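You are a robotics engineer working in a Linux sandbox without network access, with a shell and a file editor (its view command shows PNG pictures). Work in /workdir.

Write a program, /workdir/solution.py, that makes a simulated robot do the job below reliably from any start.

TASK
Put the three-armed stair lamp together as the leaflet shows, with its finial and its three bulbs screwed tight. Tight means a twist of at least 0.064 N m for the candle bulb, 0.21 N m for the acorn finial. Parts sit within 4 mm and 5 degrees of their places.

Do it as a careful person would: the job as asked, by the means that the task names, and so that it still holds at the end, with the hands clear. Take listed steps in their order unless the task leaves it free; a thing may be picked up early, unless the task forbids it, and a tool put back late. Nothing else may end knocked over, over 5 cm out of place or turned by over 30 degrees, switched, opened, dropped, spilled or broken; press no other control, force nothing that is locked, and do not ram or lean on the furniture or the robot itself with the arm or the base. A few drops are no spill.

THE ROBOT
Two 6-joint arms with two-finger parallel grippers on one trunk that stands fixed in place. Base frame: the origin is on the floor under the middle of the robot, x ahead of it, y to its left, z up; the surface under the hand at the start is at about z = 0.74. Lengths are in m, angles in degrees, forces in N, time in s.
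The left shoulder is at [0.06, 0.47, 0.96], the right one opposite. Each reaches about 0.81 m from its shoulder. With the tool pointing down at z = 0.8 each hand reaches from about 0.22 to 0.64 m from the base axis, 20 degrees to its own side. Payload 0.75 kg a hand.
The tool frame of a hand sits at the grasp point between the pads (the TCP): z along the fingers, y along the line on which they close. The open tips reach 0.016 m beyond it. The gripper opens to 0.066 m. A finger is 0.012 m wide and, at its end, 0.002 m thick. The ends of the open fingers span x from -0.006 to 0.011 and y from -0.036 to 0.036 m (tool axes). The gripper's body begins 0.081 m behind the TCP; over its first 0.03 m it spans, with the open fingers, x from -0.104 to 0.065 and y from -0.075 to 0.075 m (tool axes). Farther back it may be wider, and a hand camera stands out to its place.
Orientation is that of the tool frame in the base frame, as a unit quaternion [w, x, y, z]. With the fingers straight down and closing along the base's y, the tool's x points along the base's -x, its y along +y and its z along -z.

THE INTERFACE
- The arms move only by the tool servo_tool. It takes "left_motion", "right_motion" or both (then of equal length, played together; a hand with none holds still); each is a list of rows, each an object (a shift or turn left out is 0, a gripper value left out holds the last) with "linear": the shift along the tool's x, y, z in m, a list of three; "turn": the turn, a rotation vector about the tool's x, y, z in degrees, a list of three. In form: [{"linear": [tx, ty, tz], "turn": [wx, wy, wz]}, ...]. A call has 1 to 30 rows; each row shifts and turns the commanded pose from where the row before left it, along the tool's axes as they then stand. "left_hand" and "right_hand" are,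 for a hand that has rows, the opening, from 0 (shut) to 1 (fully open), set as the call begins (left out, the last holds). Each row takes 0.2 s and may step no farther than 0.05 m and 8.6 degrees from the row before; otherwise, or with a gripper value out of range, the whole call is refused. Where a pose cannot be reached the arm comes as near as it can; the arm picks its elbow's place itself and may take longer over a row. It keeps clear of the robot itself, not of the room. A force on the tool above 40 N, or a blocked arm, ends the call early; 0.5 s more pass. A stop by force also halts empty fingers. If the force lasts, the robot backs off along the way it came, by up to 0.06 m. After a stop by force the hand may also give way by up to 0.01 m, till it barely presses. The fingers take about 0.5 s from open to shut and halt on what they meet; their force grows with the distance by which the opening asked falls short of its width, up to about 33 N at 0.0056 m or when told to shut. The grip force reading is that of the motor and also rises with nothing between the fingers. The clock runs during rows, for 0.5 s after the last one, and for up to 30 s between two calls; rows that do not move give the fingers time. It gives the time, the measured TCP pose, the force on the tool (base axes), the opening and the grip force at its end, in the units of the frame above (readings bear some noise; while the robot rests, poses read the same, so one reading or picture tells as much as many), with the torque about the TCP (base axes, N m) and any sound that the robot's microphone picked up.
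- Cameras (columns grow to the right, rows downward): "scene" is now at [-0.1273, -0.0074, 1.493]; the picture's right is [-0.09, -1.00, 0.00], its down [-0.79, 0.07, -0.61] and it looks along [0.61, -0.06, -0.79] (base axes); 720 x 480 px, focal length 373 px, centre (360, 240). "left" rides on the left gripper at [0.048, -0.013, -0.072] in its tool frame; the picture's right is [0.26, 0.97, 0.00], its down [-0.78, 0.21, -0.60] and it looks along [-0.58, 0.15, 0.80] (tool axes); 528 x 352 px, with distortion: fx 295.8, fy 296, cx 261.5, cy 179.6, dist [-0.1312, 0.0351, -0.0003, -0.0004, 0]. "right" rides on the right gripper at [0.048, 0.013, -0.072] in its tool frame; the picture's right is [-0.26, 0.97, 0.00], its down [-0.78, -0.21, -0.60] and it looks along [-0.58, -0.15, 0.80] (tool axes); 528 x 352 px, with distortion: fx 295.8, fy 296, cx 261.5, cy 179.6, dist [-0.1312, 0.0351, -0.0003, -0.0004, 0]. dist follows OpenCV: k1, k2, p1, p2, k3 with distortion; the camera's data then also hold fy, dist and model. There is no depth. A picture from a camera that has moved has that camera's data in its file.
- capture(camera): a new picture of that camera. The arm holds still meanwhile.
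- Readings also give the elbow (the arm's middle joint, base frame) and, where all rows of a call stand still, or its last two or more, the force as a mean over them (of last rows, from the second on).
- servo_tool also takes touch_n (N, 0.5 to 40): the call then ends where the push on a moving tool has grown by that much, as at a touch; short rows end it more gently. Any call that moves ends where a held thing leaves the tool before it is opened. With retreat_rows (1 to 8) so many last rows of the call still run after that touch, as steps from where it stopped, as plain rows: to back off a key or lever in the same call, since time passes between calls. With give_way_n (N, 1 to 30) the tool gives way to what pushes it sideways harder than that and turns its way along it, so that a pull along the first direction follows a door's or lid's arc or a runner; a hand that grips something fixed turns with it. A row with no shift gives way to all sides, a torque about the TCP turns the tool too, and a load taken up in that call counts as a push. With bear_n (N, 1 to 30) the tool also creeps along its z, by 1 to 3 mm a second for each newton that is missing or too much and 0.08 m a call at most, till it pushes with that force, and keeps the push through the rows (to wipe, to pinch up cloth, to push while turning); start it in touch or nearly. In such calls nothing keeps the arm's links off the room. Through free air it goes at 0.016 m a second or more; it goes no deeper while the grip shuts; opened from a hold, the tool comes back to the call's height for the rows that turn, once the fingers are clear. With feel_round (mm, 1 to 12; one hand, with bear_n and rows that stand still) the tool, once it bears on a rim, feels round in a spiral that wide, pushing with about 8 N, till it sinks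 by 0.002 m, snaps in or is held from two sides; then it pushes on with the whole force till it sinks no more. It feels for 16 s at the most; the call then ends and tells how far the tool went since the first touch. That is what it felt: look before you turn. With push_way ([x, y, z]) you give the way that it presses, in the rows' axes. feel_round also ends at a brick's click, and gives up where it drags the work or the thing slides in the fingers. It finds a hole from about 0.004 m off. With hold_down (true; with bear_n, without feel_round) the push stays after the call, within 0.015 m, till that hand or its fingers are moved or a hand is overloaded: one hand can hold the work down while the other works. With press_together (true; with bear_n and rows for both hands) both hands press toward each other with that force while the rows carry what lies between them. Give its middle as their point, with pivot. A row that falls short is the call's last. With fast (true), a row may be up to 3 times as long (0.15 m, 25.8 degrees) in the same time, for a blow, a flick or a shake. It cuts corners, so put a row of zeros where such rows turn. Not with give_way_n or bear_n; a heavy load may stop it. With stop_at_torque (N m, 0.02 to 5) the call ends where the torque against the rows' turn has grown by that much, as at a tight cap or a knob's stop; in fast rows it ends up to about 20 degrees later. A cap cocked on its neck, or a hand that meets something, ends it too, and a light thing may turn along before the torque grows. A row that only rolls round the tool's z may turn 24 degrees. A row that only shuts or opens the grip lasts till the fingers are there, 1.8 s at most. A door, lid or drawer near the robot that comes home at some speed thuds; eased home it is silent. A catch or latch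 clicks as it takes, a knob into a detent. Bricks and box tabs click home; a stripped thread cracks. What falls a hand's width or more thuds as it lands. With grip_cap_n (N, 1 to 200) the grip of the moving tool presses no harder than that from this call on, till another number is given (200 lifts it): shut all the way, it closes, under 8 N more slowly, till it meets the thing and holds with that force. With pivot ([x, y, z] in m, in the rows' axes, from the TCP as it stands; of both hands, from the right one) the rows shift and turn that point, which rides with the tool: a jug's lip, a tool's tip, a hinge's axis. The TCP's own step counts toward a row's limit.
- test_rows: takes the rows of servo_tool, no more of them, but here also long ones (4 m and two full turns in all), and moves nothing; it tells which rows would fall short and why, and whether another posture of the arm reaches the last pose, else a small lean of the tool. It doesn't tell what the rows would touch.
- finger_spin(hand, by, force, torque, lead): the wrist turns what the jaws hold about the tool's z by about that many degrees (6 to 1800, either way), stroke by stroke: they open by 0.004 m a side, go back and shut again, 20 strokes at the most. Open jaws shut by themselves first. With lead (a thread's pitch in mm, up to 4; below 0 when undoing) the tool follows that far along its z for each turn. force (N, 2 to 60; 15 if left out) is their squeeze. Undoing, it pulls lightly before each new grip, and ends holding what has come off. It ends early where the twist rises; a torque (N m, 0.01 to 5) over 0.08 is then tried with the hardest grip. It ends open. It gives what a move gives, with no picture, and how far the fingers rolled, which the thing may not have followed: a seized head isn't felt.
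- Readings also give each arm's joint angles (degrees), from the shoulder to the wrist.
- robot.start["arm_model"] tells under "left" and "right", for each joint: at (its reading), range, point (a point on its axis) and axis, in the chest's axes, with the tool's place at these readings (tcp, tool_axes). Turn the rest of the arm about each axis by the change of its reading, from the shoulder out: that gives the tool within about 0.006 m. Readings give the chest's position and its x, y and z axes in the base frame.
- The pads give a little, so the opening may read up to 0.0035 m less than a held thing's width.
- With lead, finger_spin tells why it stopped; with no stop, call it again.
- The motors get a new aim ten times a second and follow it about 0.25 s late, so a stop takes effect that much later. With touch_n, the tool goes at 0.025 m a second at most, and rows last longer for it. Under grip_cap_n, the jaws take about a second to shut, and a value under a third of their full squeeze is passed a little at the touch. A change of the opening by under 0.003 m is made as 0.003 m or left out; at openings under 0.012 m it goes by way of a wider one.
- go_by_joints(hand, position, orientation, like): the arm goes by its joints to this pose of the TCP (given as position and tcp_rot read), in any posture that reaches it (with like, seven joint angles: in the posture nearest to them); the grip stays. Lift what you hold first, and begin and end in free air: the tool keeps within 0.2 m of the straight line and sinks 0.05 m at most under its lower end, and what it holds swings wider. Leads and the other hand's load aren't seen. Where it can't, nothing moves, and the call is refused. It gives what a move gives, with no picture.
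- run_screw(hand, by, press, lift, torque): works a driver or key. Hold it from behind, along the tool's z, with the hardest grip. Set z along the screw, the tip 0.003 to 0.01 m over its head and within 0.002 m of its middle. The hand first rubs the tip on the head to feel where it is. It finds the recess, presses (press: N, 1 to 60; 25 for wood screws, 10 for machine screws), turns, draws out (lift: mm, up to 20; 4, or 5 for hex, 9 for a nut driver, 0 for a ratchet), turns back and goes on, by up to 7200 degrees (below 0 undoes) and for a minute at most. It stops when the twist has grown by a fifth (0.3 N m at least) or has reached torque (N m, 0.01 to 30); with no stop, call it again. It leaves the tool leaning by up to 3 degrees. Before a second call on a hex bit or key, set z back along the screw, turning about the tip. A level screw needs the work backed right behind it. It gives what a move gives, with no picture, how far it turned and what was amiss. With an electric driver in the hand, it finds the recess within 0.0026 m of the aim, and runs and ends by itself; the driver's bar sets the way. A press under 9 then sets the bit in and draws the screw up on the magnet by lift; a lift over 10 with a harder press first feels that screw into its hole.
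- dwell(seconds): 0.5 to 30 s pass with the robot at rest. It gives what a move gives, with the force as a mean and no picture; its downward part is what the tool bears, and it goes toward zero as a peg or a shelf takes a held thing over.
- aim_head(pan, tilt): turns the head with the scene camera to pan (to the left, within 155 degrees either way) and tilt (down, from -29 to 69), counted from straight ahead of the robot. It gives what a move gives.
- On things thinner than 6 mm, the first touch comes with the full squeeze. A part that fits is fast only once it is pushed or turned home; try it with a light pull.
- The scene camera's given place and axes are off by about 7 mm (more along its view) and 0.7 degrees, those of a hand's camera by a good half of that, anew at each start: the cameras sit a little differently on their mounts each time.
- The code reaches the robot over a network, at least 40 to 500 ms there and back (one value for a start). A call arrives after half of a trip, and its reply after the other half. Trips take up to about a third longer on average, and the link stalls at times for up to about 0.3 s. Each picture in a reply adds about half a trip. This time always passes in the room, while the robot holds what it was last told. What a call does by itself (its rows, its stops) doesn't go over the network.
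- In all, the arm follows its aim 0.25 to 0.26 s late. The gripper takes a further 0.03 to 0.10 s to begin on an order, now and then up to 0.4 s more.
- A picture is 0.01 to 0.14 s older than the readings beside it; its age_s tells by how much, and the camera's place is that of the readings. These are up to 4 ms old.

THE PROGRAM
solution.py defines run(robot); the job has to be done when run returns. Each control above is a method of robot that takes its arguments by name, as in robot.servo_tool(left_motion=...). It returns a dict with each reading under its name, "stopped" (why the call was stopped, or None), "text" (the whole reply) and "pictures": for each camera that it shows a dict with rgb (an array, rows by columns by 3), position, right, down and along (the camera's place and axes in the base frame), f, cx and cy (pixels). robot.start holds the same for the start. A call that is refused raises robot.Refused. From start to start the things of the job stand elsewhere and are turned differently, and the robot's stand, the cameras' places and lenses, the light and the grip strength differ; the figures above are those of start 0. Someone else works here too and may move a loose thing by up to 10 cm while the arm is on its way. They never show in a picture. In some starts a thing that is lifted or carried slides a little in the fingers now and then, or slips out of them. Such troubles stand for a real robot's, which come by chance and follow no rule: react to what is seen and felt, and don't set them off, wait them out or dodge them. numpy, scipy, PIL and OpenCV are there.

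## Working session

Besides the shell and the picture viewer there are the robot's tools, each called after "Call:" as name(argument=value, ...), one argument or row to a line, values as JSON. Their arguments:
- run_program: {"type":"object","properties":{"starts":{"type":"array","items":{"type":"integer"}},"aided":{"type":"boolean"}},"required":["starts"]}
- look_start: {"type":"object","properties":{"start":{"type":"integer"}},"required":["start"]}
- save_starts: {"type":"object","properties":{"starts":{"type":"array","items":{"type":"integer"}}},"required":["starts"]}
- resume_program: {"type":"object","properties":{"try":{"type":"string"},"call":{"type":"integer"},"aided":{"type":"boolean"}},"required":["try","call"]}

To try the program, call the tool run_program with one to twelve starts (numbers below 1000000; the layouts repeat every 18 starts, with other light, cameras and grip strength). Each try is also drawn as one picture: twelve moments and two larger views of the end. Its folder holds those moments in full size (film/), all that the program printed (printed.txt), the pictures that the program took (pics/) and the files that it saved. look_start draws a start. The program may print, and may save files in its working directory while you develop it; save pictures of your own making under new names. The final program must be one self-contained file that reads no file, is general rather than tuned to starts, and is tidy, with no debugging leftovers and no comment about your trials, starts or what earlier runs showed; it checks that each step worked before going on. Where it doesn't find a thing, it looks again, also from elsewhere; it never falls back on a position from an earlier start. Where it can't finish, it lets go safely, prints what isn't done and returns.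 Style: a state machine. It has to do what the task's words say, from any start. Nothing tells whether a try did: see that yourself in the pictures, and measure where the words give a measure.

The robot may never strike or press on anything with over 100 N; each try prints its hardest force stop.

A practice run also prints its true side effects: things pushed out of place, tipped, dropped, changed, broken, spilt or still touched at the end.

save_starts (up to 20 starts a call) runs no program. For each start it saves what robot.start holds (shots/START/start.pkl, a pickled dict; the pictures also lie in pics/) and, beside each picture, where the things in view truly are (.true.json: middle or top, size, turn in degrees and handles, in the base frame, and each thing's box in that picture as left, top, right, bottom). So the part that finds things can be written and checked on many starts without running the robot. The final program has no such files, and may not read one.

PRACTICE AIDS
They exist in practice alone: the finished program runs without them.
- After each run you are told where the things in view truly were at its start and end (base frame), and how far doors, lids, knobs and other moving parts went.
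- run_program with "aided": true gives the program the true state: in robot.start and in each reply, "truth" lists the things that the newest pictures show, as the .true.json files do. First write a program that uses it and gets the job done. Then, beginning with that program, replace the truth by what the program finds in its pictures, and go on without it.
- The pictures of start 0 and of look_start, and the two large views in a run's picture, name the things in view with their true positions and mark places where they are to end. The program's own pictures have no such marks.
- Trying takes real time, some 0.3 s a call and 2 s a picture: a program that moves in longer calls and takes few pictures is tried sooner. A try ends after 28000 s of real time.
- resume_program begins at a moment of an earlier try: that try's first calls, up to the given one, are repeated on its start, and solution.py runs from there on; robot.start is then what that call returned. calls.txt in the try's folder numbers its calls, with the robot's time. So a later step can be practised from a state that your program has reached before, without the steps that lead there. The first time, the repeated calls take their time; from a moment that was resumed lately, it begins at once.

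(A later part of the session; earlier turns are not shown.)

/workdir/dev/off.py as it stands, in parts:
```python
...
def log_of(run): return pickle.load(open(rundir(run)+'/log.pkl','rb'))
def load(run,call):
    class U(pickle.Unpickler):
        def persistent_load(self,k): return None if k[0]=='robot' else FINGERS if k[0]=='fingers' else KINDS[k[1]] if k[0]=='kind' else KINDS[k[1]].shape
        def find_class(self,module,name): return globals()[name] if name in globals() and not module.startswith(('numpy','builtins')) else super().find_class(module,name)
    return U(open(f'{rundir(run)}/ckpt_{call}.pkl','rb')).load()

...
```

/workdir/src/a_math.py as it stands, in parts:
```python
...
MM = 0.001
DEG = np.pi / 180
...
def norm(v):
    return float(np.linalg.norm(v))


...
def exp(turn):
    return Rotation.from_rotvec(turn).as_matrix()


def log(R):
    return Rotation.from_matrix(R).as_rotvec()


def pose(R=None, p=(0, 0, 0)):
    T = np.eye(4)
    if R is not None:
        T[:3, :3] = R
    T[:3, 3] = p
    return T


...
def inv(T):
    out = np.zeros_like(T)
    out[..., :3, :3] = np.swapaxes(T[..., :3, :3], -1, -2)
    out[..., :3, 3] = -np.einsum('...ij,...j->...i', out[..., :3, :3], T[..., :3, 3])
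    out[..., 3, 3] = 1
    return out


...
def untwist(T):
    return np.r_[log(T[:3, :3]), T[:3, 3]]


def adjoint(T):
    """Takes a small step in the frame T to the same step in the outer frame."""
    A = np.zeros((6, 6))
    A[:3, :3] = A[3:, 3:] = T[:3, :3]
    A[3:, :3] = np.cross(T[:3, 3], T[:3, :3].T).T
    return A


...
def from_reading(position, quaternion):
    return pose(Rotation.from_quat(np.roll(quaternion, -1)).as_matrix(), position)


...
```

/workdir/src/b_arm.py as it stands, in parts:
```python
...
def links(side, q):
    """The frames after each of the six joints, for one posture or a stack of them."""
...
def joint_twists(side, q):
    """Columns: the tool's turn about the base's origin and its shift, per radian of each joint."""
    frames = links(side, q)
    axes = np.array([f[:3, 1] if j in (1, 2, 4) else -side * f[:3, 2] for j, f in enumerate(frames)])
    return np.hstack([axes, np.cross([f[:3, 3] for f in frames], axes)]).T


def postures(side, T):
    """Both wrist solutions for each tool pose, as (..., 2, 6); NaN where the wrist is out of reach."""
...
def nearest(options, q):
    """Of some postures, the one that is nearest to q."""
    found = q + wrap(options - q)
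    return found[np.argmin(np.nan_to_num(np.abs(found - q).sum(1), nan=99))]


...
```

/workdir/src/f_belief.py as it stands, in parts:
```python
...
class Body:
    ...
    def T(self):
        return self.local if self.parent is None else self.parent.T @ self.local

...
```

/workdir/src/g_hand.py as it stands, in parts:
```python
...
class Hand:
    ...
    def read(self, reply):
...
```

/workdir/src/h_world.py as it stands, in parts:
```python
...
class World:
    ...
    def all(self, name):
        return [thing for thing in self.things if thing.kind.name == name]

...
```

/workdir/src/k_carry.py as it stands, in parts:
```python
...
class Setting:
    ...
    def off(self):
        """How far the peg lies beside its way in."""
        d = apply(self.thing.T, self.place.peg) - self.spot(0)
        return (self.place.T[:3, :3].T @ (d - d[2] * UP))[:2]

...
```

```bash
cd /workdir && cat src/d_parts.py
```

```text
# ---------------------------------------------------------------- the parts (sizes in mm)

HUB_TOP, ROD_TOP, ARM_SPAN, SOCKET_TOP = 87.3, 188.0, 108.85, 117.2
SLOTS = [rz(k * 2 * np.pi / 3) for k in range(3)]
BULB_HOLES = [shift(x * MM) for x in (-70, 0, 70)]
ARM_POCKETS = [shift(x * MM, -49.8 * MM) for x in (-80, 0, 80)]
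YAWS = 24


def foot_solids():
    solids = [Lathe([(0, 0), (70, 0), (70, 7.1), (56, 15.4), (21.9, 25.6), (14.8, 38.4), (14.3, 47.8), (12.4, 54.2),
                     (29.1, 54.9), (37.9, 61.1), (37.9, HUB_TOP), (0, HUB_TOP)], BRASS, sides=64)]
    for T in SLOTS:
        for top, beyond in ((HUB_TOP, 37.9), (HUB_TOP + 30, 58)):
            solids += [Block((12.7, 28.7), (-8, 8), (64, top), BRASS, T, hollow=True),
                       Block((26.7, beyond), (-4.8, 4.8), (75.4, top), BRASS, T, hollow=True)]
    return solids + [Lathe([(0, 85), (3.8, 85), (3.8, 186.5), (2.8, ROD_TOP), (0, ROD_TOP)], STEEL)]


def arm_solids():
    """The origin is the middle of the socket's top; the square block lies toward -x."""
    bend = [(-82.3, -35.4), (-60.5, -35.4), (-42, -58.6), (-16.3, -59.8), (-1.1, -51.7), (0, -39.5)]
    return [Block((-96, -80.3), (-7.8, 7.8), (-50.7, -29.9), BRASS), *tube(bend, 4.1, BRASS),
            Lathe([(0, -39.5), (5, -39.5), (10.6, -31.5), (26.8, -30), (26.8, -21.3), (25, -21.3), (25, -29),
                   (0, -29)], BRASS),
            Lathe([(0, -30), (10.6, -30), (10.6, 0), (6.3, 0), (6.3, -15), (0, -15)], WHITE)]


def cover_solids():
    return [Lathe([(4.3, 0), (39, 0), (39, 4.5), (30, 7.1), (12.4, 15), (12.7, 24.3), (10.9, 28), (4.3, 28)], BRASS,
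                  sides=64)]


def column_solids():
    return [Lathe([(4.3, 0), (13.9, 0), (13.9, 3.4), (9.5, 10.4), (12.6, 34), (8.5, 50.6), (13, 55.7), (13.8, 60),
                   (4.3, 60)], BROWN)]


def finial_solids():
    return [Lathe([(0, 14), (4.3, 14), (4.3, 0), (9.7, 0), (9.7, 3.8), (6.6, 5.8), (13.3, 10.1), (14.4, 17.5),
                   (12.9, 26.1), (8, 33.7), (0, 38)], BRASS)]


def bulb_solids():
    return [Lathe([(0, 0), (3.5, 0), (5.4, 1.6), (5.4, 14.6), (0, 14.6)], STEEL),
            Lathe([(0, 13.6), (7.9, 13.6), (12.3, 23.3), (13.5, 35.7), (12.9, 43.7), (8.8, 60.4), (2, 71.6), (0, 74)],
                  WHITE)]


def shade_solids():
    outside = [(22.8, 0), (23.3, 10), (27.5, 22.4), (29, 34.2), (28.6, 53.2), (27.2, 64.9), (29.5, 80)]
    return [Lathe(outside + [(r - 2.7, z) for r, z in outside[::-1]], WHITE)]


def bulb_holder_solids():
    return [Block((-100, 100), (-22, 22), (0, 20), WOOD)] + [Bore(6.5, 5, 20, WOOD, T) for T in BULB_HOLES]


def arm_holder_solids():
    solids = [Block((-118, 118), (-69, 69), (0, 6.7), WOOD)]
    for T in ARM_POCKETS:
        solids += [Block((-15.1, 15.1), (-15.1, 15.1), (5.7, 34.1), WOOD, T),
                   Block((-9, 9), (-9, 9), (12, 34.1), WOOD, T, hollow=True),
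                   Block((-9, 9), (-9, 9), (12, 43), WOOD, T, hollow=True),
                   Block((-6.1, 6.1), (52.9, 65.1), (5.7, 11.4), WOOD, T)]
    return solids


def leaflet_solids():
    """The origin is the middle of the lower front edge; the sheet leans toward +x."""
    return [Wedge((0, 193, -210, 210, 0), (149, 193, -210, 210, 262), WHITE)]


def finger_solids():
    half = FULL_OPENING / MM / 2
    return [Wedge((-21.1, 19.8, half + 4.9, half + 24.6, -40), (-1.7, 8.2, half - 0.26, half + 1.32, 16), BLACK),
            Wedge((-21.1, 19.8, -half - 24.6, -half - 4.9, -40), (-1.7, 8.2, -half - 1.32, -half + 0.26, 16), BLACK)]


def resting(shape, up):
    """The pose on the table in which this direction of the shape points up, its middle over the origin."""
    T = pose(exp(swing(up, UP))) @ shift(*-shape.centre)
    return shift(z=-apply(T, shape.point)[:, 2].min()) @ T


class Kind:
    """A sort of thing: its shape, the ways in which it rests, and the grasps that suit it.

    Each hold gives a height on the thing's axis, how far beyond the TCP that point lies, the width there (all mm),
    and the least and greatest tilt of the hand from the axis (degrees). An arm can also be held by its block.
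    A screwed part needs a torque, and sinks by its thread, a lead for each turn.
    """

    def __init__(self, name, solids, count, grid=1.0, ups=(UP,), holds=(), squeeze=200, is_round=True,
                 torque=0.0, lead=0.0, thread=0.0, roughness=0.15):
        self.name, self.count, self.is_round, self.squeeze = name, count, is_round, squeeze
        self.torque, self.lead, self.thread = torque, lead, thread * MM
        self.shape = Shape(solids, grid * MM, roughness * MM)
        self.material = np.bincount(self.shape.material).argmax()
        self.rests = [resting(self.shape, up) for up in ups]
        self.is_part = bool(holds)
        self.choose_probes()
        self.yaw_step = np.clip(10 * MM / self.shape.radius, 4 * DEG, 20 * DEG)
        rows = [(0, 0, height, 0, 0, depth, width, 11, pitch, yaw, 0) for height, depth, width, least, most in holds
                for pitch in np.arange(-135, 136, 7.5) if least <= abs(pitch) <= most
                for yaw in np.arange(YAWS) * 360 / YAWS]
        if name == 'arm':
            rows += [(-88.1, 0, -34.5, 3.2, 0, 14, 15.6, leeway, pitch, 180 * (pitch > 0), skew)
                     for leeway, skew in ((11, 0), (5, 0), (6, 6), (6, -6))
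                     for pitch in (5, 10, 15, 20, 25, -25, -30, -35)]
        rows = np.reshape(rows, (-1, 11)) * np.r_[[MM] * 8, [DEG] * 3]
        self.points, self.width, self.leeway, self.pitch, self.yaw, self.skew = rows[:, :3], *rows[:, 6:].T
        self.opening = np.minimum(self.width + 2 * self.leeway, FULL_OPENING)
        self.grasps = rx(self.skew) @ tool_facing(self.yaw, self.pitch)
        self.grasps[:, :3, 3] = self.points - np.einsum('nij,nj->ni', self.grasps[:, :3, :3], rows[:, 3:6])

    def choose_probes(self):
        """Points whose colours tell of the thing; one of them, the mark, is tried first."""
        coloured = np.flatnonzero(self.shape.skin_material != STEEL)[:120]
        around = self.shape.skin[coloured, None] + np.mgrid[-2:3, -2:3, -2:3].reshape(3, -1).T * MM
        self.probes = around[np.arange(len(around)), np.argmin(self.shape.distance(around), 1)]
        self.probe_material = self.shape.skin_material[coloured]
        self.probe_weight = np.full(len(coloured), 1 / len(coloured))
        self.mark = self.probes[np.argmin(np.linalg.norm(self.probes - self.shape.centre, axis=1))]
        if self.name in ('arm', 'shade'):
            self.mark = np.array([-88, 0, -35] if self.name == 'arm' else [0, 0, 40]) * MM
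        if self.name == 'leaflet':
            border = [(y, 0.0) for y in np.linspace(-0.2, 0.2, 14)]
            border += [(y, z) for y in (-0.21, 0.21) for z in np.linspace(0.02, 0.24, 8)]
            sheet = np.array([(0.568 * z, y, z) for y, z in border])
            inward = unit(np.array([(0.568 * (z == 0), -y * (z > 0), z == 0) for y, z in border]))
            self.probes = np.vstack([sheet + k * MM * inward for k in (6, 14, -6, -14)])
            self.probe_material, self.probe_weight = WHITE, np.repeat([1, 1, -1, -1], len(sheet)) / len(self.probes)
            self.mark = self.probes.mean(0)

    def yaws(self, rest):
        """The turns about the upright in which a rest looks different."""
        if self.is_round and lean(rest) < 1 * DEG:
            return [0.0]
        least, most = {'leaflet': (-32, 33), 'foot': (0, 120), 'bulb holder': (0, 180)}.get(self.name, (0, 360))
        return np.arange(least * DEG, most * DEG, self.yaw_step)

    def rest_error(self, degrees, millimetres):
        """Turns and shifts by which a thing may differ from a rest, given those in the table's plane."""
        tilt, height = {'arm': (8, 6), 'bulb': (2, 1), 'finial': (8, 1), 'leaflet': (1, 1)}.get(self.name, (0.15, 0.2))
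        return np.r_[np.array([tilt, tilt, degrees]) * DEG, np.array([millimetres, millimetres, height]) * MM]

    def stable_rests(self):
        """The rests in which a thing of this kind can be left on the table."""
        return self.rests[{'finial': slice(2), 'arm': slice(1, 3)}.get(self.name, slice(1))]


def catalogue():
    side, nearly_side = (-1, 0, 0), (-1, 0, 0.07)
    fallen = [(x, sign * y, z) for x, y, z in ((0.04, 0.82, 0.57), (0.2, 0.98, 0), (0.21, 0.77, -0.6))
              for sign in (1, -1)]
    kinds = [
        Kind('leaflet', leaflet_solids(), 1, grid=6, is_round=False, roughness=3),
        Kind('arm holder', arm_holder_solids(), 1, grid=2, is_round=False),
        Kind('bulb holder', bulb_holder_solids(), 1, grid=2, is_round=False),
        Kind('foot', foot_solids(), 1, grid=1.5, holds=[(104, 8, 7.6, 30, 60)], is_round=False),
        Kind('shade', shade_solids(), 3, ups=(UP, nearly_side), holds=[(66, 4, 58, 0, 45), (45, 4, 58, 30, 60)],
             squeeze=16, roughness=0.6),
        Kind('arm', arm_solids(), 3, ups=(UP, *fallen), holds=[(-10, 7, 21.2, 0, 75)], is_round=False),
        Kind('cover', cover_solids(), 1, holds=[(23, 9.5, 25, 0, 45)]),
        Kind('bulb', bulb_solids(), 3, ups=(nearly_side,), holds=[(36, 9, 27, 0, 135)], squeeze=16,
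             torque=0.064, lead=2.54, thread=7.6),
        Kind('column', column_solids(), 1, ups=(UP, side), holds=[(48, 2, 27, 0, 30), (34, 9, 25, 30, 135)]),
        Kind('finial', finial_solids(), 1, ups=(side, UP), holds=[(18, 9, 28.6, 0, 135)],
             torque=0.21, lead=1.25, thread=8.0)]
    return {kind.name: kind for kind in kinds}
```

```bash
cd /workdir && python3 dev/brief.py 024_start78 | tail -8 | cut -c1-260; python3 dev/lg.py 024_start78 890 965 | cut -c1-170 | head -50; cat dev/e4.py; rm -f tmp/a.png; python3 dev/lg.py 024_start78 898 930 -c | grep capture | tr '\n' ' '
```

```text
742 bulb 11 r p-90 y180 c0.52 ->None(397,-65) c0.41 relT  lean 86/86
771 bulb 11 l p-60 y180 c1.66 ->arm(297,205) c1.32 relT [-0.41 -1.54 9.51] lean 1/0
808 bulb 11 l p0 y345 c0.18
851 shade 4 r p8 y30 c0.03 ->arm(250,24) c0.19 !!866 the arm is not where it was ->arm(250,24) c0.27 !!869 the arm is not where it was ->None(420,-65) c0.16 relT  lean 0/0
885 shade 6 r p8 y0 c0.02 ->arm(252,23) c0.11 !!965 the shade does not find its way in ->arm(255,24) c0.6 !!967 no free way for the right hand ->None(473,-456) c0.11 !!969 no free way for the right hand ->None(473,-456) c0.1 relT  lean 0/0
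989 shade 5 r p8 y45 c0.02 ->arm(255,24) c0.15 !!1068 the shade does not find its way in ->arm(256,22) c0.32 relT [0.65 -0.19 -2.61] lean 1/0
1149 shade 4 l p-38 y60 c1.81 ->arm(296,207) c0.75 relT [-3.38 -1.41 0.16] lean 2/0
1190 shade 6 r p-45 y210 c0.95 ->arm(434,75) c2.29 relT [0.32 2.9 1.59] lean 2/0
895 settled [ 0.28  0.54  0.09  1.19 -0.26  0.13]
896 grip 58.0 58.0
898 in hand [-0.03 -0.63  0.13  1.34 -0.03 -0.09] sag [-0.05  1.04  1.13 -0.13 -0.26  0.29]
898 STATE set_down
898 put shade on arm [251.73  23.19 826.38] cost 0.11 [69.15 33.18 73.45 -0.17 64.66  6.93]
901   seen [  0.7    0.01 112.01] virtual [  0.67  -3.43 111.93] tilt [-0.06  0.45 -0.13] F [ 6.08  2.25 -2.61] e 1.0
907   seen [-0.13  0.63 19.89] virtual [ 0.23 -0.46 19.91] tilt [ 0.03 -0.44 -0.41] F [-0.21 -0.36  0.19] e 0.1
911   hover [-0.16 -0.23  9.22] virtual [-0.18 -0.39  9.21] tilt [-0.12  0.49  0.22] F [ 4.72  2.25 -1.25] e 0.9
912   pressed [-4.11 -1.88  7.27] virtual [-0.03 -0.08  3.73] tilt [ 0.04 -0.51  0.27] F [-0.42 -1.19  2.88] e 0.9
913   seen [-5.02 -1.29  7.33] virtual [-0.46 -0.21  4.16] tilt [ 0.09 -0.42  0.18] F [-0.43 -1.19  2.88] e 0.9
914   wiggled [-3.11 -1.    7.71] virtual [-0.09 -0.12  4.6 ] tilt [ 0.23 -0.76 -0.06] F [0.34 0.46 1.91] e 0.5
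915   seen [-4.08 -0.68  7.34] virtual [-0.51 -0.36  4.37] tilt [ 0.24 -1.14 -0.1 ] F [0.34 0.46 1.91] e 0.5
918   seen [-2.76 -0.5  16.87] virtual [-2.44 -1.38 16.64] tilt [ 0.15 -0.67 -0.12] F [-0.07  1.25 -2.48] e 0.8
922   seen [-1.51  0.16 20.28] virtual [-1.48 -0.66 20.64] tilt [-0.06 -0.3   0.27] F [ 0.21  0.79 -0.68] e 0.3
925   hover [-0.79  0.15  9.39] virtual [-0.86 -0.02  9.39] tilt [-0.2   0.26  0.29] F [ 3.94  2.88 -0.92] e 0.8
926   pressed [-3.98 -1.46  7.29] virtual [-0.6  -0.19  3.71] tilt [-0.05 -0.6   0.32] F [ 0.27 -0.47  2.49] e 0.7
927   seen [-4.83 -0.96  7.2 ] virtual [-0.86 -0.49  3.7 ] tilt [-0.07 -0.57  0.33] F [ 0.27 -0.47  2.49] e 0.7
928   wiggled [-2.53 -0.58  7.2 ] virtual [-0.07 -0.09  4.34] tilt [ 0.1  -0.21  0.17] F [1.27 0.15 0.51] e 0.3
929   seen [-3.96 -0.27  7.14] virtual [-0.79 -0.14  4.17] tilt [ 0.09 -0.69  0.18] F [1.27 0.15 0.52] e 0.3
932   seen [-1.14  0.89 16.79] virtual [-0.66 -0.12 16.61] tilt [-0.11  0.31  0.17] F [-0.33 -0.31 -2.41] e 0.7
936   seen [ 1.96  0.43 18.18] virtual [ 2.33 -0.41 18.3 ] tilt [ 0.14  0.39 -0.17] F [ 4.52  2.35 -1.71] e 0.9
940   hover [ 0.81 -0.3   9.32] virtual [ 0.71 -0.47  9.32] tilt [ 0.19  0.34 -0.12] F [-2.11 -1.29 -0.15] e 0.3
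941   pressed [-0.83 -2.06  6.29] virtual [ 0.51 -0.66  3.73] tilt [ 0.34 -0.32 -0.06] F [-2.19 -0.15  6.78] e 2.2
942   seen [-2.1  -1.43  6.27] virtual [ 0.05 -0.78  3.75] tilt [ 0.38 -0.28  0.  ] F [-2.2  -0.15  6.77] e 2.2
943   wiggled [-0.72 -2.37  5.91] virtual [-0.03 -0.06  3.27] tilt [ 0.03 -0.37 -0.05] F [-0.2  -0.39  5.69] e 1.7
944   seen [-2.77 -2.27  5.82] virtual [-1.55 -0.7   3.2 ] tilt [ 0.04 -1.42 -0.09] F [-0.21 -0.39  5.69] e 1.7
947   seen [ 1.75 -1.75 11.84] virtual [ 2.59 -2.34 11.49] tilt [ 0.02 -0.63 -0.07] F [ 0.05 -0.51 -2.91] e 0.9
954   seen [-1.38 -0.41 19.31] virtual [-1.12 -1.38 19.17] tilt [ 0.06  0.45 -0.15] F [ 4.87  2.15 -1.8 ] e 1.0
958   hover [-0.34 -0.69 10.63] virtual [-0.47 -0.88 10.61] tilt [ 0.07  0.16 -0.07] F [-1.32 -1.93  0.15] e 0.6
959   pressed [-1.08 -1.34  6.32] virtual [ 0.37 -0.93  3.74] tilt [ 0.19 -0.24 -0.07] F [-2.97 -1.22  7.04] e 2.3
960   seen [-2.2  -0.83  6.23] virtual [-0.37 -1.15  3.73] tilt [ 0.25 -0.23 -0.11] F [-2.98 -1.23  7.04] e 2.3
961   wiggled [-0.62 -1.    5.62] virtual [-0.02 -0.06  3.24] tilt [ 0.09 -0.44  0.37] F [-0.42  0.26  4.8 ] e 1.4
962   seen [-5.92 -1.42  5.78] virtual [-4.51 -0.96  3.47] tilt [-0.24 -4.13  0.35] F [-0.43  0.26  4.8 ] e 1.4
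965   seen [-1.95  0.45 12.29] virtual [-1.34 -0.49 12.16] tilt [-0.79 -4.    0.4 ] F [-1.02 -1.04 -1.83] e 0.5
965 TROUBLE the shade does not find its way in
965 STATE recover
# e4.py RUN a b KIND: believed minus true middle of a thing, and of the foot, at each hand look
exec(open('/workdir/dev/off.py').read())
run,a,b,kind=sys.argv[1],int(sys.argv[2]),int(sys.argv[3]),sys.argv[4]
L=log_of(run); sh=KINDS[kind].shape; c=(sh.point.min(0)+sh.point.max(0))/2
for n in L['notes']:
    if a<=n[1]<=b and n[0]=='look' and n[2]!='scene':
        tr=L['calls'][n[1]-1][2].get('truth',[]); hT=n[5][n[2]=='right'][0]
        i,name,T,o=min((x for x in n[4] if x[1]==kind),key=lambda x:norm(apply(x[2],c)-hT[:3,3]))
        t=[x for x in tr if NAMES.get(x['name'])==kind and norm(x['centre']-apply(T,c))<.04]
        F=[x for x in n[4] if x[1]=='foot'][0][2]; tf=[x for x in tr if x['name']=='lamp foot']
        if not t: continue
        t=t[0]; ef=(apply(F,(0,0,.094))-tf[0]['centre'])/MM if tf else np.full(3,np.nan)
        print(n[1],'err',((apply(T,c)-t['centre'])/MM).round(1),'foot err',ef.round(1),'true rel foot',(np.array(t['centre'])-(tf[0]['centre'] if tf else 0))*1000,'tilt %.1f/%d'%(lean(T)/DEG,t['tilt']),'foot lean %.1f'%(lean(F)/DEG))
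898 > capture right 901 > capture right 907 > capture right 913 > capture right 915 > capture right 918 > capture right 922 > capture right 927 > capture right 929 > capture right 
```

```bash
cd /workdir && rm -f tmp/a.png; python3 dev/ov.py 024_start78 "[865,868,901,907,913,962]" 3 1.2 | tail -1; python3 dev/e4.py 024_start78 898 965 shade; python3 - <<'E'
import pickle
L=pickle.load(open('/workdir/runs/024_start78/log.pkl','rb'))
for i in (865,901,907,913,962):
    r=L['calls'][i-1][2]
    print(i,[(t['name'],t['centre'],t['tilt'],t['yaw']) for t in r.get('truth',[]) if any(k in t['name'] for k in('bulb','foot','arm')) and t['centre'][2]>.8 and 'holder' not in t['name']])
E
```

```text
['901 right', '907 right', '913 right', '962 right']
898 err [-4.1 -3.9  0.7] foot err [ 0.3 -3.3  0.3] true rel foot [ 149. -557.  -17.] tilt 0.6/0 foot lean 0.0
901 err [-1.1 -1.9  0.5] foot err [ 0.3 -3.3  0.3] true rel foot [-75. -80. 144.] tilt 0.9/1 foot lean 0.0
907 err [-0.3 -1.9  0.1] foot err [ 0.3 -3.3  0.3] true rel foot [-74. -80.  53.] tilt 1.3/1 foot lean 0.0
913 err [-0.1 -2.3  0.5] foot err [ 0.3 -3.3  0.3] true rel foot [-72. -75.  40.] tilt 1.4/2 foot lean 0.0
915 err [-0.4 -2.   0.6] foot err [ 0.3 -3.3  0.3] true rel foot [-72. -77.  40.] tilt 2.1/2 foot lean 0.0
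918 err [-0.5 -2.2  0.2] foot err [ 0.3 -3.3  0.3] true rel foot [-72. -77.  50.] tilt 1.7/2 foot lean 0.0
922 err [ 0.3 -2.2 -0.4] foot err [ 0.3 -3.3  0.3] true rel foot [-73. -78.  54.] tilt 1.3/1 foot lean 0.0
927 err [ 0.7 -1.5  0.5] foot err [ 0.3 -3.3  0.3] true rel foot [-72. -76.  40.] tilt 1.6/2 foot lean 0.0
929 err [ 0.5 -1.8  0.5] foot err [ 0.3 -3.3  0.3] true rel foot [-72. -77.  40.] tilt 1.8/2 foot lean 0.0
932 err [-0.1 -1.5  0.2] foot err [ 0.3 -3.3  0.3] true rel foot [-72. -79.  50.] tilt 0.9/1 foot lean 0.0
936 err [-0.4 -1.3 -0.4] foot err [ 0.3 -3.3  0.3] true rel foot [-74. -81.  52.] tilt 1.1/1 foot lean 0.0
942 err [ 0.9 -0.8 -0.3] foot err [ 0.3 -3.3  0.3] true rel foot [-74. -78.  40.] tilt 1.7/2 foot lean 0.0
944 err [ 0.1 -1.5  0.2] foot err [ 0.3 -3.3  0.4] true rel foot [-74. -77.  39.] tilt 2.5/3 foot lean 0.0
947 err [-0.1 -1.1  0.2] foot err [ 0.3 -3.3  0.4] true rel foot [-76. -80.  45.] tilt 1.8/2 foot lean 0.0
954 err [ 0.7 -1.2 -0.2] foot err [ 0.3 -3.3  0.4] true rel foot [-73. -78.  53.] tilt 1.0/1 foot lean 0.0
960 err [ 0.6 -1.2 -0.3] foot err [ 0.3 -3.3  0.4] true rel foot [-73. -78.  40.] tilt 1.6/2 foot lean 0.0
962 err [ 0.  -1.5  0.1] foot err [ 0.3 -3.3  0.4] true rel foot [-72. -77.  39.] tilt 5.2/6 foot lean 0.0
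965 err [-0.2 -1.1 -0.4] foot err [ 0.3 -3.3  0.4] true rel foot [-73. -81.  46.] tilt 5.1/5 foot lean 0.0
865 [('lamp foot', [0.328, 0.104, 0.834], 0, -103.0), ('lamp arm', [0.399, 0.087, 0.825], 0, -14.0), ('lamp arm', [0.305, 0.175, 0.825], 0, 108.0), ('lamp arm', [0.277, 0.05, 0.825], 0, -133.0), ('candle bulb', [0.433, 0.078, 0.879], 0, -126.0), ('candle bulb', [0.253, 0.025, 0.879], 0, -27.0), ('candle bulb', [0.294, 0.208, 0.879], 0, -45.0)]
901 [('lamp foot', [0.328, 0.104, 0.834], 0, -103.0), ('lamp arm', [0.399, 0.087, 0.825], 0, -14.0), ('lamp arm', [0.305, 0.175, 0.825], 0, 108.0), ('lamp arm', [0.277, 0.05, 0.825], 0, -133.0), ('candle bulb', [0.433, 0.078, 0.879], 0, -126.0), ('candle bulb', [0.253, 0.025, 0.879], 0, -27.0), ('candle bulb', [0.294, 0.208, 0.879], 0, -45.0)]
907 [('lamp foot', [0.328, 0.104, 0.834], 0, -103.0), ('lamp arm', [0.399, 0.087, 0.825], 0, -14.0), ('lamp arm', [0.305, 0.175, 0.825], 0, 108.0), ('lamp arm', [0.277, 0.05, 0.825], 0, -133.0), ('candle bulb', [0.433, 0.078, 0.879], 0, -126.0), ('candle bulb', [0.253, 0.025, 0.879], 0, -27.0), ('candle bulb', [0.294, 0.208, 0.879], 0, -45.0)]
913 [('lamp foot', [0.328, 0.104, 0.834], 0, -103.0), ('lamp arm', [0.399, 0.087, 0.825], 0, -14.0), ('lamp arm', [0.305, 0.175, 0.825], 0, 108.0), ('lamp arm', [0.277, 0.05, 0.824], 1, -133.0), ('candle bulb', [0.433, 0.078, 0.879], 0, -126.0), ('candle bulb', [0.253, 0.024, 0.878], 1, -27.0), ('candle bulb', [0.294, 0.208, 0.879], 0, -45.0)]
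962 [('lamp foot', [0.328, 0.104, 0.834], 0, -103.0), ('lamp arm', [0.399, 0.087, 0.825], 0, -14.0), ('lamp arm', [0.305, 0.175, 0.825], 0, 108.0), ('lamp arm', [0.278, 0.05, 0.824], 1, -133.0), ('candle bulb', [0.433, 0.078, 0.879], 0, -126.0), ('candle bulb', [0.254, 0.023, 0.878], 1, -27.0), ('candle bulb', [0.294, 0.208, 0.879], 0, -45.0)]
```

View /workdir/tmp/a.png

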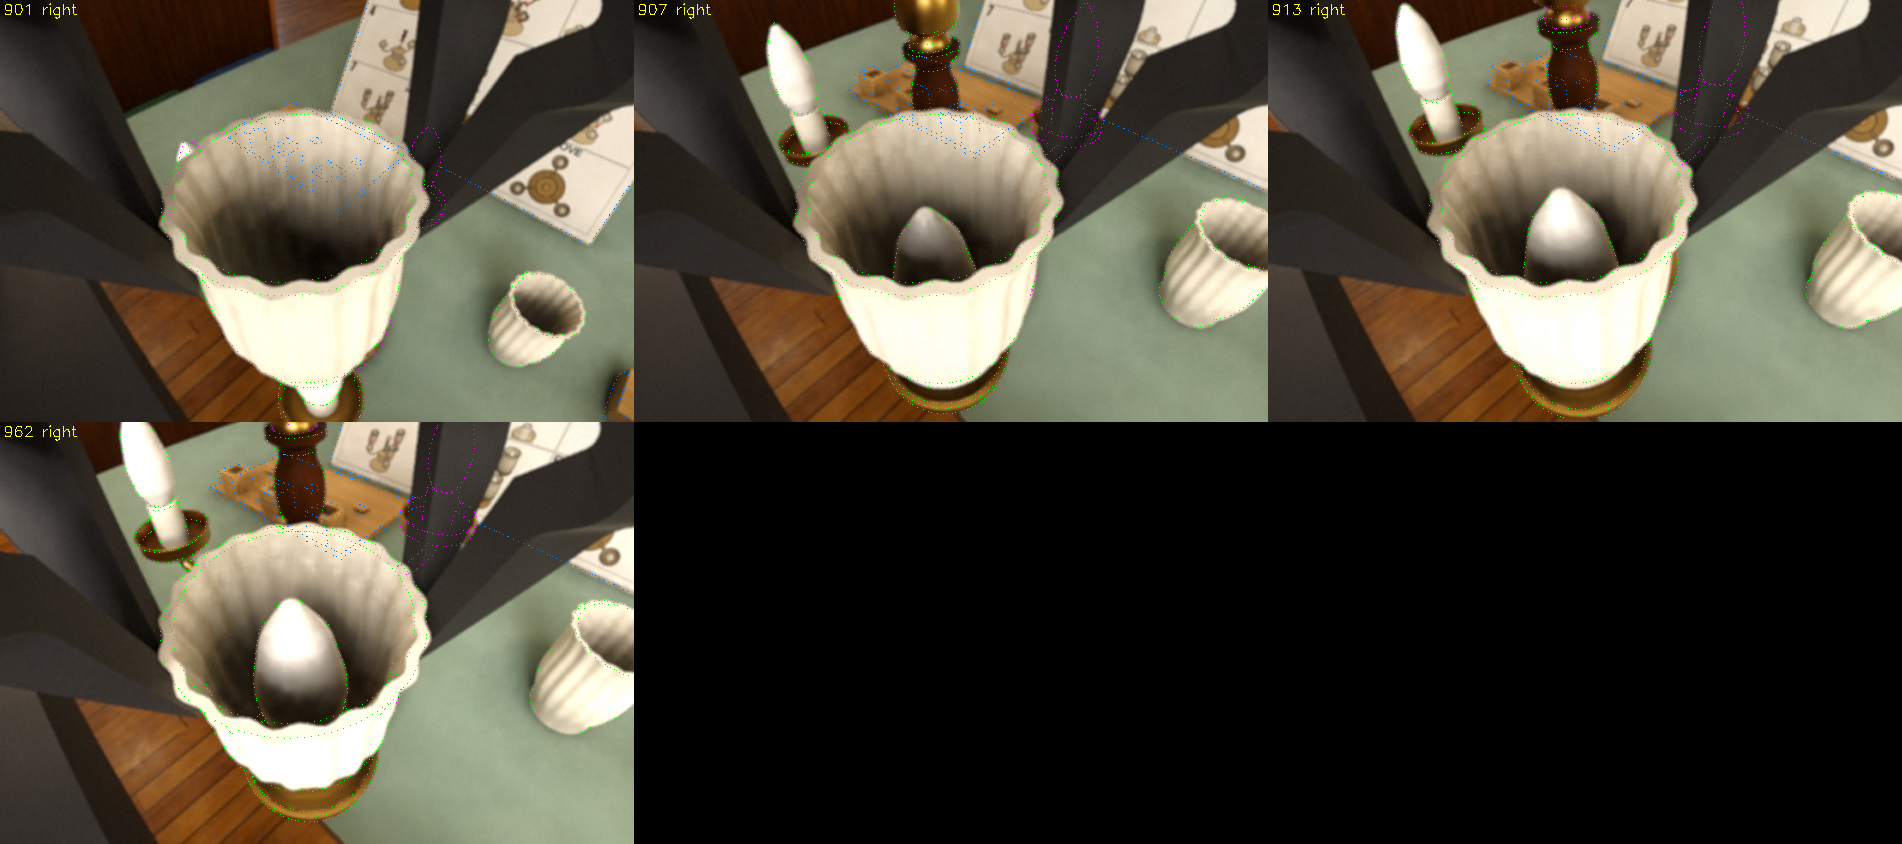

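```bash
cd /workdir && cat > dev/aims.py <<'E'
# aims.py RUN a b : joint readings against the aims
exec(open('/workdir/dev/off.py').read())
def aims_of(L):
    cmd={}; out=[]
    for i,(n,kw,r) in enumerate(L['calls']):
        if isinstance(r,str) or n not in('go_by_joints','servo_tool'): continue
        h=kw.get('hand') or ('left' if 'left_motion' in kw else 'right'); side=1 if h=='left' else -1
        q=np.delete(r[h+'_joint angles'],2)*DEG
        Tq=from_reading(r[h+'_position'],r[h+'_tcp_rot'])
        F=links(side,q)[-1]; scale=np.r_[[0.03*DEG]*3,[0.05*MM]*3]
        rows=np.vstack([adjoint(inv(F))@joint_twists(side,q)/scale[:,None],np.eye(6)/(0.03*DEG)])
        q=q+np.linalg.lstsq(rows,np.r_[untwist(inv(F)@Tq)/scale,np.zeros(6)],rcond=None)[0]
        if n=='go_by_joints': cmd[h]=from_reading(kw['position'],kw['orientation'])
        elif h in cmd:
            for row in kw[h+'_motion']: cmd[h]=cmd[h]@pose(exp(np.array(row.get('turn',[0,0,0]))*DEG),row['linear'])
        if r['stopped']: cmd[h]=Tq
        if h in cmd:
            aim=nearest(postures(side,cmd[h]),q)
            f=np.array(r[h+'_contact_force']); m=r[h+'_moment']+np.cross(r[h+'_position'],f)
            out.append((i+1,h,n,len(kw.get(h+'_motion',[])),q,aim,joint_twists(side,q).T@np.r_[m,f],f))
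    return out
if __name__=='__main__' and len(sys.argv)>3:
    L=log_of(sys.argv[1]); p=None
    for i,h,n,k,q,aim,tau,f in aims_of(L):
        if int(sys.argv[2])<=i<=int(sys.argv[3]) and p: print(i,n[:2],'%2d'%k,'dq',((q-p[0])/DEG)[:5].round(2),'daim',((aim-p[1])/DEG)[:5].round(2),'q-aim',((q-aim)/DEG)[:5].round(2),'tau',tau[:5].round(1))
        p=q,aim
E
python3 dev/aims.py 024_start78 903 942
```

```text
903 se  4 dq [ 0.74 -0.06  1.02  0.01 -0.45] daim [ 1.08 -0.59  0.89 -0.21 -0.29] q-aim [-0.18  2.14  0.24  0.25  0.05] tau [-0.1 -0.3 -1.5 -0.  -1.2]
904 se  4 dq [-0.23 -0.05 -0.31 -0.02  0.92] daim [-0.64  0.28 -1.28  0.12  1.  ] q-aim [ 0.23  1.81  1.21  0.11 -0.03] tau [-0.4  1.3  1.  -0.2  0.2]
905 se 12 dq [ -0.08   1.28  10.92  -0.   -14.2 ] daim [ -0.     2.4   12.1   -0.04 -14.5 ] q-aim [0.16 0.69 0.03 0.14 0.27] tau [ 0.2 -0.4 -0.6  0.1 -0.3]
906 se  3 dq [0.04 0.43 0.52 0.03 0.01] daim [ 0.48  0.47  0.67  0.27 -0.02] q-aim [-0.28  0.65 -0.11 -0.1   0.31] tau [ 0.1 -0.1 -0.2  0.  -0.1]
908 se  3 dq [ 0.    0.19  0.39  0.04 -0.41] daim [-0.5   0.2   0.25  0.09 -0.45] q-aim [ 0.22  0.64  0.03 -0.15  0.35] tau [ 0.  -0.2 -0.2  0.  -0.1]
909 se  3 dq [-0.02  0.63 -0.    0.07  0.09] daim [-0.04  0.61 -0.99  0.01  0.38] q-aim [ 0.24  0.67  1.02 -0.09  0.06] tau [0.3 0.4 1.1 0.2 0.7]
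910 se  3 dq [-0.04  0.45 -0.86  0.01  0.41] daim [-0.05  0.6  -0.93  0.01  0.33] q-aim [ 0.26  0.52  1.08 -0.09  0.14] tau [-0.   0.9  1.6  0.   0.9]
911 se  3 dq [ 0.    0.32 -0.27 -0.01  0.06] daim [-0.02  0.19 -0.14  0.   -0.05] q-aim [ 0.28  0.65  0.94 -0.1   0.26] tau [-0.1  0.9  1.8 -0.   1. ]
912 se  5 dq [-0.02  0.03  0.43  0.01 -1.47] daim [-0.02 -0.05  1.61  0.   -1.56] q-aim [ 0.28  0.72 -0.23 -0.1   0.35] tau [ 0.4 -1.5 -1.   0.1 -0.1]
914 se 25 dq [-0.08 -0.64  1.14  0.08 -0.8 ] daim [ 0.02 -0.48  0.11 -0.04 -0.28] q-aim [ 0.18  0.57  0.8   0.02 -0.18] tau [-0.1 -0.9 -0.4 -0.2  0.1]
916 se  3 dq [-0.01  0.   -0.02  0.01 -0.01] daim [ 0.01 -0.45 -0.05  0.08 -0.41] q-aim [ 0.16  1.02  0.83 -0.05  0.23] tau [-0.4 -0.2  0.2 -0.2  0.2]
917 se  5 dq [ 0.   -0.04 -1.84 -0.02  2.53] daim [ 0.33 -1.35 -1.73 -0.18  2.41] q-aim [-0.17  2.32  0.71  0.11  0.35] tau [-0.5  1.3  0.9 -0.2  0.1]
919 se 12 dq [  0.01  -2.33 -11.28   0.25  14.16] daim [  0.01  -1.2  -12.39   0.28  14.93] q-aim [-0.16  1.2   1.82  0.07 -0.42] tau [0.  1.4 1.3 0.  0.5]
920 se 12 dq [ -0.24   1.23  10.66  -0.02 -13.58] daim [ -0.61   1.94  12.33   0.12 -14.26] q-aim [ 0.22  0.5   0.15 -0.07  0.26] tau [ 0.2 -0.8 -0.7  0.  -0.2]
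921 se  3 dq [ 0.25  0.96  0.02 -0.27  0.48] daim [ 0.62  1.2  -0.71 -0.4   1.07] q-aim [-0.15  0.26  0.88  0.06 -0.33] tau [-0.3  0.4  0.4 -0.1  0.1]
923 se  3 dq [ 0.03  0.02  1.2  -0.02 -1.  ] daim [ 0.02 -0.25  1.15 -0.   -0.89] q-aim [-0.14  0.54  0.93  0.05 -0.44] tau [-0.3  0.5 -0.3 -0.1 -0.4]
924 se  3 dq [-0.04  0.48 -0.1  -0.02  0.02] daim [-0.45  0.88 -1.01  0.08  0.13] q-aim [ 0.28  0.14  1.83 -0.05 -0.55] tau [-0.2  1.2  2.1 -0.   1.2]
925 se  3 dq [-0.    0.55 -0.75 -0.    0.24] daim [ 0.47  0.37 -0.51 -0.08  0.13] q-aim [-0.2   0.31  1.59  0.02 -0.44] tau [-0.5  0.7  1.5 -0.2  0.9]
926 se  5 dq [ 0.    0.02  0.46  0.02 -1.35] daim [ 0.04  0.04  1.57 -0.01 -1.61] q-aim [-0.23  0.29  0.47  0.05 -0.18] tau [ 0.3 -1.2 -0.7  0.   0. ]
928 se 25 dq [-0.14 -0.06  0.09  0.2   0.34] daim [-0.51 -0.25 -0.18  0.36  0.14] q-aim [ 0.14  0.48  0.74 -0.11  0.02] tau [ 0.3 -0.2  0.2 -0.   0.2]
930 se  3 dq [ 0.02  0.07 -0.25 -0.04  0.36] daim [ 0.04 -0.2  -0.79  0.02  0.44] q-aim [ 0.13  0.75  1.28 -0.17 -0.05] tau [0.2 0.8 1.4 0.1 0.8]
931 se  5 dq [-0.02 -0.08 -1.7   0.05  2.63] daim [ 0.33 -1.25 -1.96 -0.19  2.78] q-aim [-0.22  1.91  1.54  0.07 -0.21] tau [ 0.1  1.2  0.6  0.  -0.1]
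933 se 12 dq [  0.15  -2.12 -11.85  -0.02  13.56] daim [  0.03  -2.25 -11.59   0.31  13.55] q-aim [-0.1   2.04  1.28 -0.25 -0.2 ] tau [-0.   1.7  1.  -0.   0. ]
934 se 12 dq [ -0.21  -0.39  14.25   0.09 -16.  ] daim [ -0.6    1.29  14.97   0.13 -16.26] q-aim [ 0.3   0.37  0.55 -0.29  0.06] tau [-0.  -0.4 -0.3 -0.  -0.1]
935 se  3 dq [ 0.09  1.93 -1.71  0.23  2.4 ] daim [ 0.56  1.96 -2.49  0.03  2.51] q-aim [-0.18  0.34  1.32 -0.09 -0.05] tau [-0.1  1.1  1.9 -0.1  1. ]
937 se  3 dq [ 0.02  0.73 -0.61  0.05  0.03] daim [-0.51  0.69 -0.59  0.08 -0.09] q-aim [ 0.36  0.38  1.31 -0.13  0.07] tau [0.2 0.8 1.9 0.1 1.2]
938 se  3 dq [-0.18 -0.    0.25  0.02 -0.9 ] daim [-0.09 -0.18  1.08  0.02 -0.9 ] q-aim [ 0.27  0.56  0.48 -0.12  0.07] tau [-0.  -0.3 -0.6  0.  -0.3]
939 se  4 dq [ 0.01  0.05  0.33 -0.02 -0.03] daim [ 0.52 -0.44  0.55 -0.08 -0.12] q-aim [-0.24  1.05  0.26 -0.06  0.15] tau [-0.   0.2 -0.5 -0.1 -0.5]
940 se  3 dq [ 0.08  0.    0.44 -0.02 -0.31] daim [ 0.08 -0.07  0.36 -0.01 -0.29] q-aim [-0.25  1.12  0.33 -0.06  0.13] tau [ 0.2 -0.  -0.6  0.  -0.4]
941 se  5 dq [ 0.08 -0.03  0.71  0.04 -1.36] daim [ 0.01  0.39  1.13  0.   -1.52] q-aim [-0.19  0.7  -0.09 -0.02  0.3 ] tau [-0.4 -3.7 -2.6 -0.3 -0.5]
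```

```bash
cd /workdir && cat > tmp/fr.py <<'E'
import sys
sys.argv=sys.argv[:1]
exec(open('/workdir/dev/aims.py').read())
import pickle
ALL={}
for s in range(72,81):
    L=log_of(f'024_start{s}'); A=aims_of(L)
    contact={n[1] for n in L['notes'] if n[0]=='say' and n[2].split()[0] in('pressed','borne','wiggled','drag')}
    ALL[s]=(A,contact)
    for hand in('left','right'):
        B=[a for a in A if a[1]==hand]
        out=[]
        for j in range(6):
            last=None; est=[]
            for p,a in zip(B,B[1:]):
                dq=a[4][j]-p[4][j]; da=a[5][j]-p[5][j]
                if a[0] in contact or a[0]-1 in contact: last=None; continue
                if a[2]!='servo_tool' or a[3]>8 or abs(dq)<0.15*DEG or dq*da<0: 
                    if a[2]!='servo_tool': last=None
                    continue
                e=a[4][j]-a[5][j]
                if last and last[0]!=np.sign(dq) and np.abs(a[4]-last[2])[:3].max()<4*DEG: est.append((last[1]-e)*np.sign(dq)/2)
                last=np.sign(dq),e,a[4]
            out.append('%5.2f±%.2f(%2d)'%(np.median(est)/DEG,np.std(est)/DEG,len(est)) if est else ' '*14)
        print(s,hand[0],*out)
pickle.dump(ALL,open('/workdir/tmp/aims.pkl','wb'))
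E
python3 tmp/fr.py
```

```text
72 l  0.32±0.06( 3)  0.70±0.27(12)  0.46±0.17(20)  0.10±0.11(13)  0.04±0.23(31)  0.26±0.16(26)
72 r  0.20±0.05( 6)  0.88±0.09( 4)  0.27±0.09(15)  0.09±0.07(10)  0.04±0.14(26)  0.18±0.09(13)
73 l  0.19±0.05(12)  0.88±0.15( 6)  0.36±0.18(24)  0.03±0.09(10)  0.05±0.19(39)  0.31±0.15(28)
73 r  0.27±0.05(14)  0.89±0.12( 3)  0.37±0.14(23)  0.04±0.13(12)  0.04±0.14(27)  0.17±0.14(24)
74 l  0.28±0.04( 5)  0.75±0.15( 7)  0.44±0.13(13)  0.10±0.09(10)  0.08±0.19(21)  0.21±0.14(12)
74 r  0.29±0.04( 2)  0.96±0.00( 2)  0.34±0.06( 4)  0.05±0.00( 1)  0.02±0.09( 4)               
75 l  0.28±0.04(10)  0.83±0.20(13)  0.43±0.14(30) -0.00±0.06( 8)  0.05±0.18(45)  0.30±0.14(29)
75 r  0.32±0.04( 6)  0.73±0.18( 9)  0.35±0.20(28)  0.09±0.12(16)  0.06±0.14(31)  0.19±0.18(27)
76 l  0.20±0.06(18)  0.76±0.22(13)  0.36±0.16(29)  0.02±0.10(15)  0.06±0.23(48)  0.26±0.13(34)
76 r  0.35±0.03( 8)  0.96±0.18( 5)  0.42±0.22(23)  0.11±0.15(26)  0.11±0.13(30)  0.28±0.21(27)
77 l  0.33±0.08( 6)  0.74±0.29(15)  0.31±0.19(60)  0.04±0.12(23)  0.07±0.19(70)  0.24±0.15(48)
77 r  0.23±0.05(11)  0.87±0.09( 5)  0.33±0.13(17)  0.06±0.15(14)  0.11±0.10(18)  0.22±0.15(11)
78 l  0.21±0.05(23)  0.75±0.17(14)  0.50±0.19(29) -0.01±0.10(21)  0.07±0.24(40)  0.29±0.18(35)
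78 r  0.21±0.03(12)  0.77±0.14( 6)  0.40±0.19(29)  0.05±0.12( 8)  0.06±0.09(32)  0.24±0.16( 9)
79 l  0.27±0.09( 5)  0.76±0.10( 8)  0.38±0.12(20)  0.04±0.09(12)  0.20±0.33(21)  0.19±0.13( 8)
79 r                 1.15±0.00( 1)  0.34±0.00( 1)                                             
80 l  0.26±0.06(12)  0.72±0.21(21)  0.48±0.17(45)  0.04±0.05(19)  0.09±0.20(61)  0.28±0.14(34)
80 r  0.23±0.01( 2)  0.94±0.03( 3)  0.36±0.14(13)  0.15±0.11( 9)  0.10±0.14(17)  0.13±0.21( 9)
```

```bash
cd /workdir && cat > tmp/fr2.py <<'E'
import sys
sys.argv=sys.argv[:1]
exec(open('/workdir/dev/off.py').read())
import pickle
def seq(L):
    cmd={}; out={'left':[],'right':[]}; last={}
    contact={n[1] for n in L['notes'] if n[0]=='say' and n[2].split()[0] in('pressed','borne','wiggled','drag','pushed','stop')}
    for i,(n,kw,r) in enumerate(L['calls']):
        if isinstance(r,str) or n not in('go_by_joints','servo_tool'): continue
        h=kw.get('hand') or ('left' if 'left_motion' in kw else 'right'); side=1 if h=='left' else -1
        q=np.delete(r[h+'_joint angles'],2)*DEG
        Tq=from_reading(r[h+'_position'],r[h+'_tcp_rot'])
        F=links(side,q)[-1]; scale=np.r_[[0.03*DEG]*3,[0.05*MM]*3]
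        rows=np.vstack([adjoint(inv(F))@joint_twists(side,q)/scale[:,None],np.eye(6)/(0.03*DEG)])
        q=q+np.linalg.lstsq(rows,np.r_[untwist(inv(F)@Tq)/scale,np.zeros(6)],rcond=None)[0]
        Ts=[]; pure=False
        if n=='go_by_joints': cmd[h]=from_reading(kw['position'],kw['orientation']); Ts=[cmd[h]]
        elif h in cmd:
            for row in kw[h+'_motion']: cmd[h]=cmd[h]@pose(exp(np.array(row.get('turn',[0,0,0]))*DEG),row['linear']); Ts.append(cmd[h])
            pure=all(norm(row.get('turn',[0,0,0]))<1e-3 for row in kw[h+'_motion']) and any(norm(row['linear'])>0 for row in kw[h+'_motion'])
        if r['stopped']: cmd[h]=Tq; Ts=[Tq]
        if not Ts: continue
        aims=np.array([nearest(postures(side,T),q) for T in Ts])
        fr=links(side,q); sh=fr[1][:3,3]; el=fr[2][:3,3]; wr=fr[4][:3,3]; tc=fr[-1][:3,3]
        rad=lambda p:norm((p-sh)[:2])
        out[h].append(dict(i=i+1,aims=aims,q=q,pure=pure,free=not({i+1,i,i+2}&contact),rows=len(Ts),reach=(rad(el),rad(wr),rad(tc)),grip=r[h+'_finger_force']))
    return out
D={s:seq(log_of(f'024_start{s}')) for s in range(72,81)}
pickle.dump(D,open('/workdir/tmp/seq.pkl','wb'))
E
python3 tmp/fr2.py; cat > tmp/fr3.py <<'E'
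import pickle,numpy as np
DEG=np.pi/180
np.set_printoptions(precision=2,suppress=True,linewidth=200)
D=pickle.load(open('/workdir/tmp/seq.pkl','rb'))
Fs=np.arange(0,1.3,0.025)[:,None]*DEG
def resid(B):
    slack=np.zeros((len(Fs),6)); aim=B[0]['aims'][0]; pos=aim-slack; q=B[0]['q']; R=[]; X=[]
    for c in B:
        for a in c['aims']:
            if np.isnan(a).any(): continue
            slack=np.clip(slack+a-aim,-Fs,Fs); aim=a
        p=aim-slack
        if c['pure'] and c['free'] and c['rows']<7: R.append((c['q']-q)-(p-pos)); X.append(c['reach'])
        pos,q=p,c['q']
    return np.array(R)/DEG,np.array(X)
AR=[];AX=[]
for s in D:
    for h in D[s]:
        R,X=resid(D[s][h])
        if len(R)<25: continue
        c=np.abs(R).mean(0); AR.append(R); AX.append(X)
        print(s,h[0],len(R),'F',Fs[c.argmin(0),0][:5]/DEG,'mad',c.min(0)[:5],'now',c[[9,19,10,5,5],range(5)])
R=np.concatenate(AR); X=np.concatenate(AX); c=np.abs(R).mean(0)
print('all',Fs[c.argmin(0),0]/DEG,c.min(0).round(3),c[[9,19,10,5,5],range(5)].round(3))
for lo,hi in((0,.3),(.3,.38),(.38,.45),(.45,.52),(.52,1)):
    m=(X[:,1]>lo)&(X[:,1]<=hi); c=np.abs(R[m]).mean(0); print(lo,hi,m.sum(),Fs[c.argmin(0),0]/DEG,c.min(0))
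E
python3 tmp/fr3.py
```

```text
72 l 68 F [0.33 0.78 0.45 0.1  0.1 ] mad [0.04 0.05 0.12 0.02 0.1 ] now [0.05 0.05 0.18 0.02 0.1 ]
72 r 46 F [0.23 0.85 0.35 0.15 0.1 ] mad [0.04 0.06 0.12 0.05 0.1 ] now [0.04 0.07 0.15 0.05 0.1 ]
73 l 54 F [0.23 0.9  0.33 0.18 0.08] mad [0.05 0.05 0.16 0.03 0.1 ] now [0.05 0.07 0.18 0.03 0.11]
73 r 56 F [0.33 0.88 0.38 0.08 0.05] mad [0.05 0.05 0.15 0.06 0.09] now [0.07 0.08 0.19 0.07 0.11]
74 l 35 F [0.35 0.73 0.48 0.15 0.1 ] mad [0.03 0.06 0.12 0.03 0.1 ] now [0.06 0.07 0.18 0.03 0.11]
75 l 100 F [0.28 0.73 0.43 0.12 0.08] mad [0.05 0.06 0.16 0.04 0.12] now [0.06 0.08 0.2  0.04 0.13]
75 r 81 F [0.33 0.78 0.38 0.18 0.1 ] mad [0.04 0.08 0.18 0.06 0.13] now [0.07 0.11 0.21 0.06 0.13]
76 l 86 F [0.2  0.75 0.43 0.05 0.08] mad [0.07 0.06 0.14 0.04 0.09] now [0.07 0.07 0.17 0.04 0.1 ]
76 r 90 F [0.38 0.98 0.45 0.15 0.12] mad [0.03 0.06 0.16 0.08 0.08] now [0.08 0.09 0.23 0.08 0.08]
77 l 166 F [0.43 0.73 0.38 0.1  0.1 ] mad [0.04 0.06 0.17 0.05 0.11] now [0.06 0.07 0.2  0.05 0.11]
77 r 45 F [0.25 1.12 0.45 0.1  0.1 ] mad [0.05 0.06 0.16 0.05 0.09] now [0.06 0.07 0.21 0.05 0.09]
78 l 95 F [0.23 0.7  0.48 0.08 0.1 ] mad [0.06 0.07 0.14 0.04 0.12] now [0.06 0.07 0.19 0.04 0.12]
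78 r 89 F [0.25 0.73 0.45 0.08 0.08] mad [0.04 0.06 0.15 0.05 0.1 ] now [0.05 0.07 0.22 0.05 0.11]
80 l 124 F [0.28 0.85 0.5  0.83 0.1 ] mad [0.05 0.05 0.12 0.03 0.08] now [0.05 0.05 0.19 0.03 0.09]
80 r 41 F [0.25 1.25 0.4  0.25 0.12] mad [0.04 0.04 0.14 0.08 0.08] now [0.05 0.09 0.17 0.09 0.08]
all [0.28 0.75 0.43 0.12 0.1  0.3 ] [0.05 0.06 0.15 0.05 0.1  0.07] [0.06 0.07 0.2  0.05 0.11]
0 0.3 20 [0.28 0.43 0.43 0.2  0.1  0.25] [0.07 0.09 0.08 0.07 0.12 0.09]
0.3 0.38 96 [0.25 0.48 0.4  0.1  0.1  0.25] [0.06 0.05 0.11 0.05 0.09 0.09]
0.38 0.45 149 [0.28 0.73 0.45 0.08 0.1  0.28] [0.05 0.05 0.11 0.04 0.08 0.06]
0.45 0.52 462 [0.25 0.75 0.43 0.12 0.1  0.3 ] [0.05 0.05 0.14 0.03 0.1  0.07]
0.52 1 449 [0.33 0.88 0.43 0.15 0.1  0.3 ] [0.05 0.07 0.18 0.06 0.12 0.08]
```

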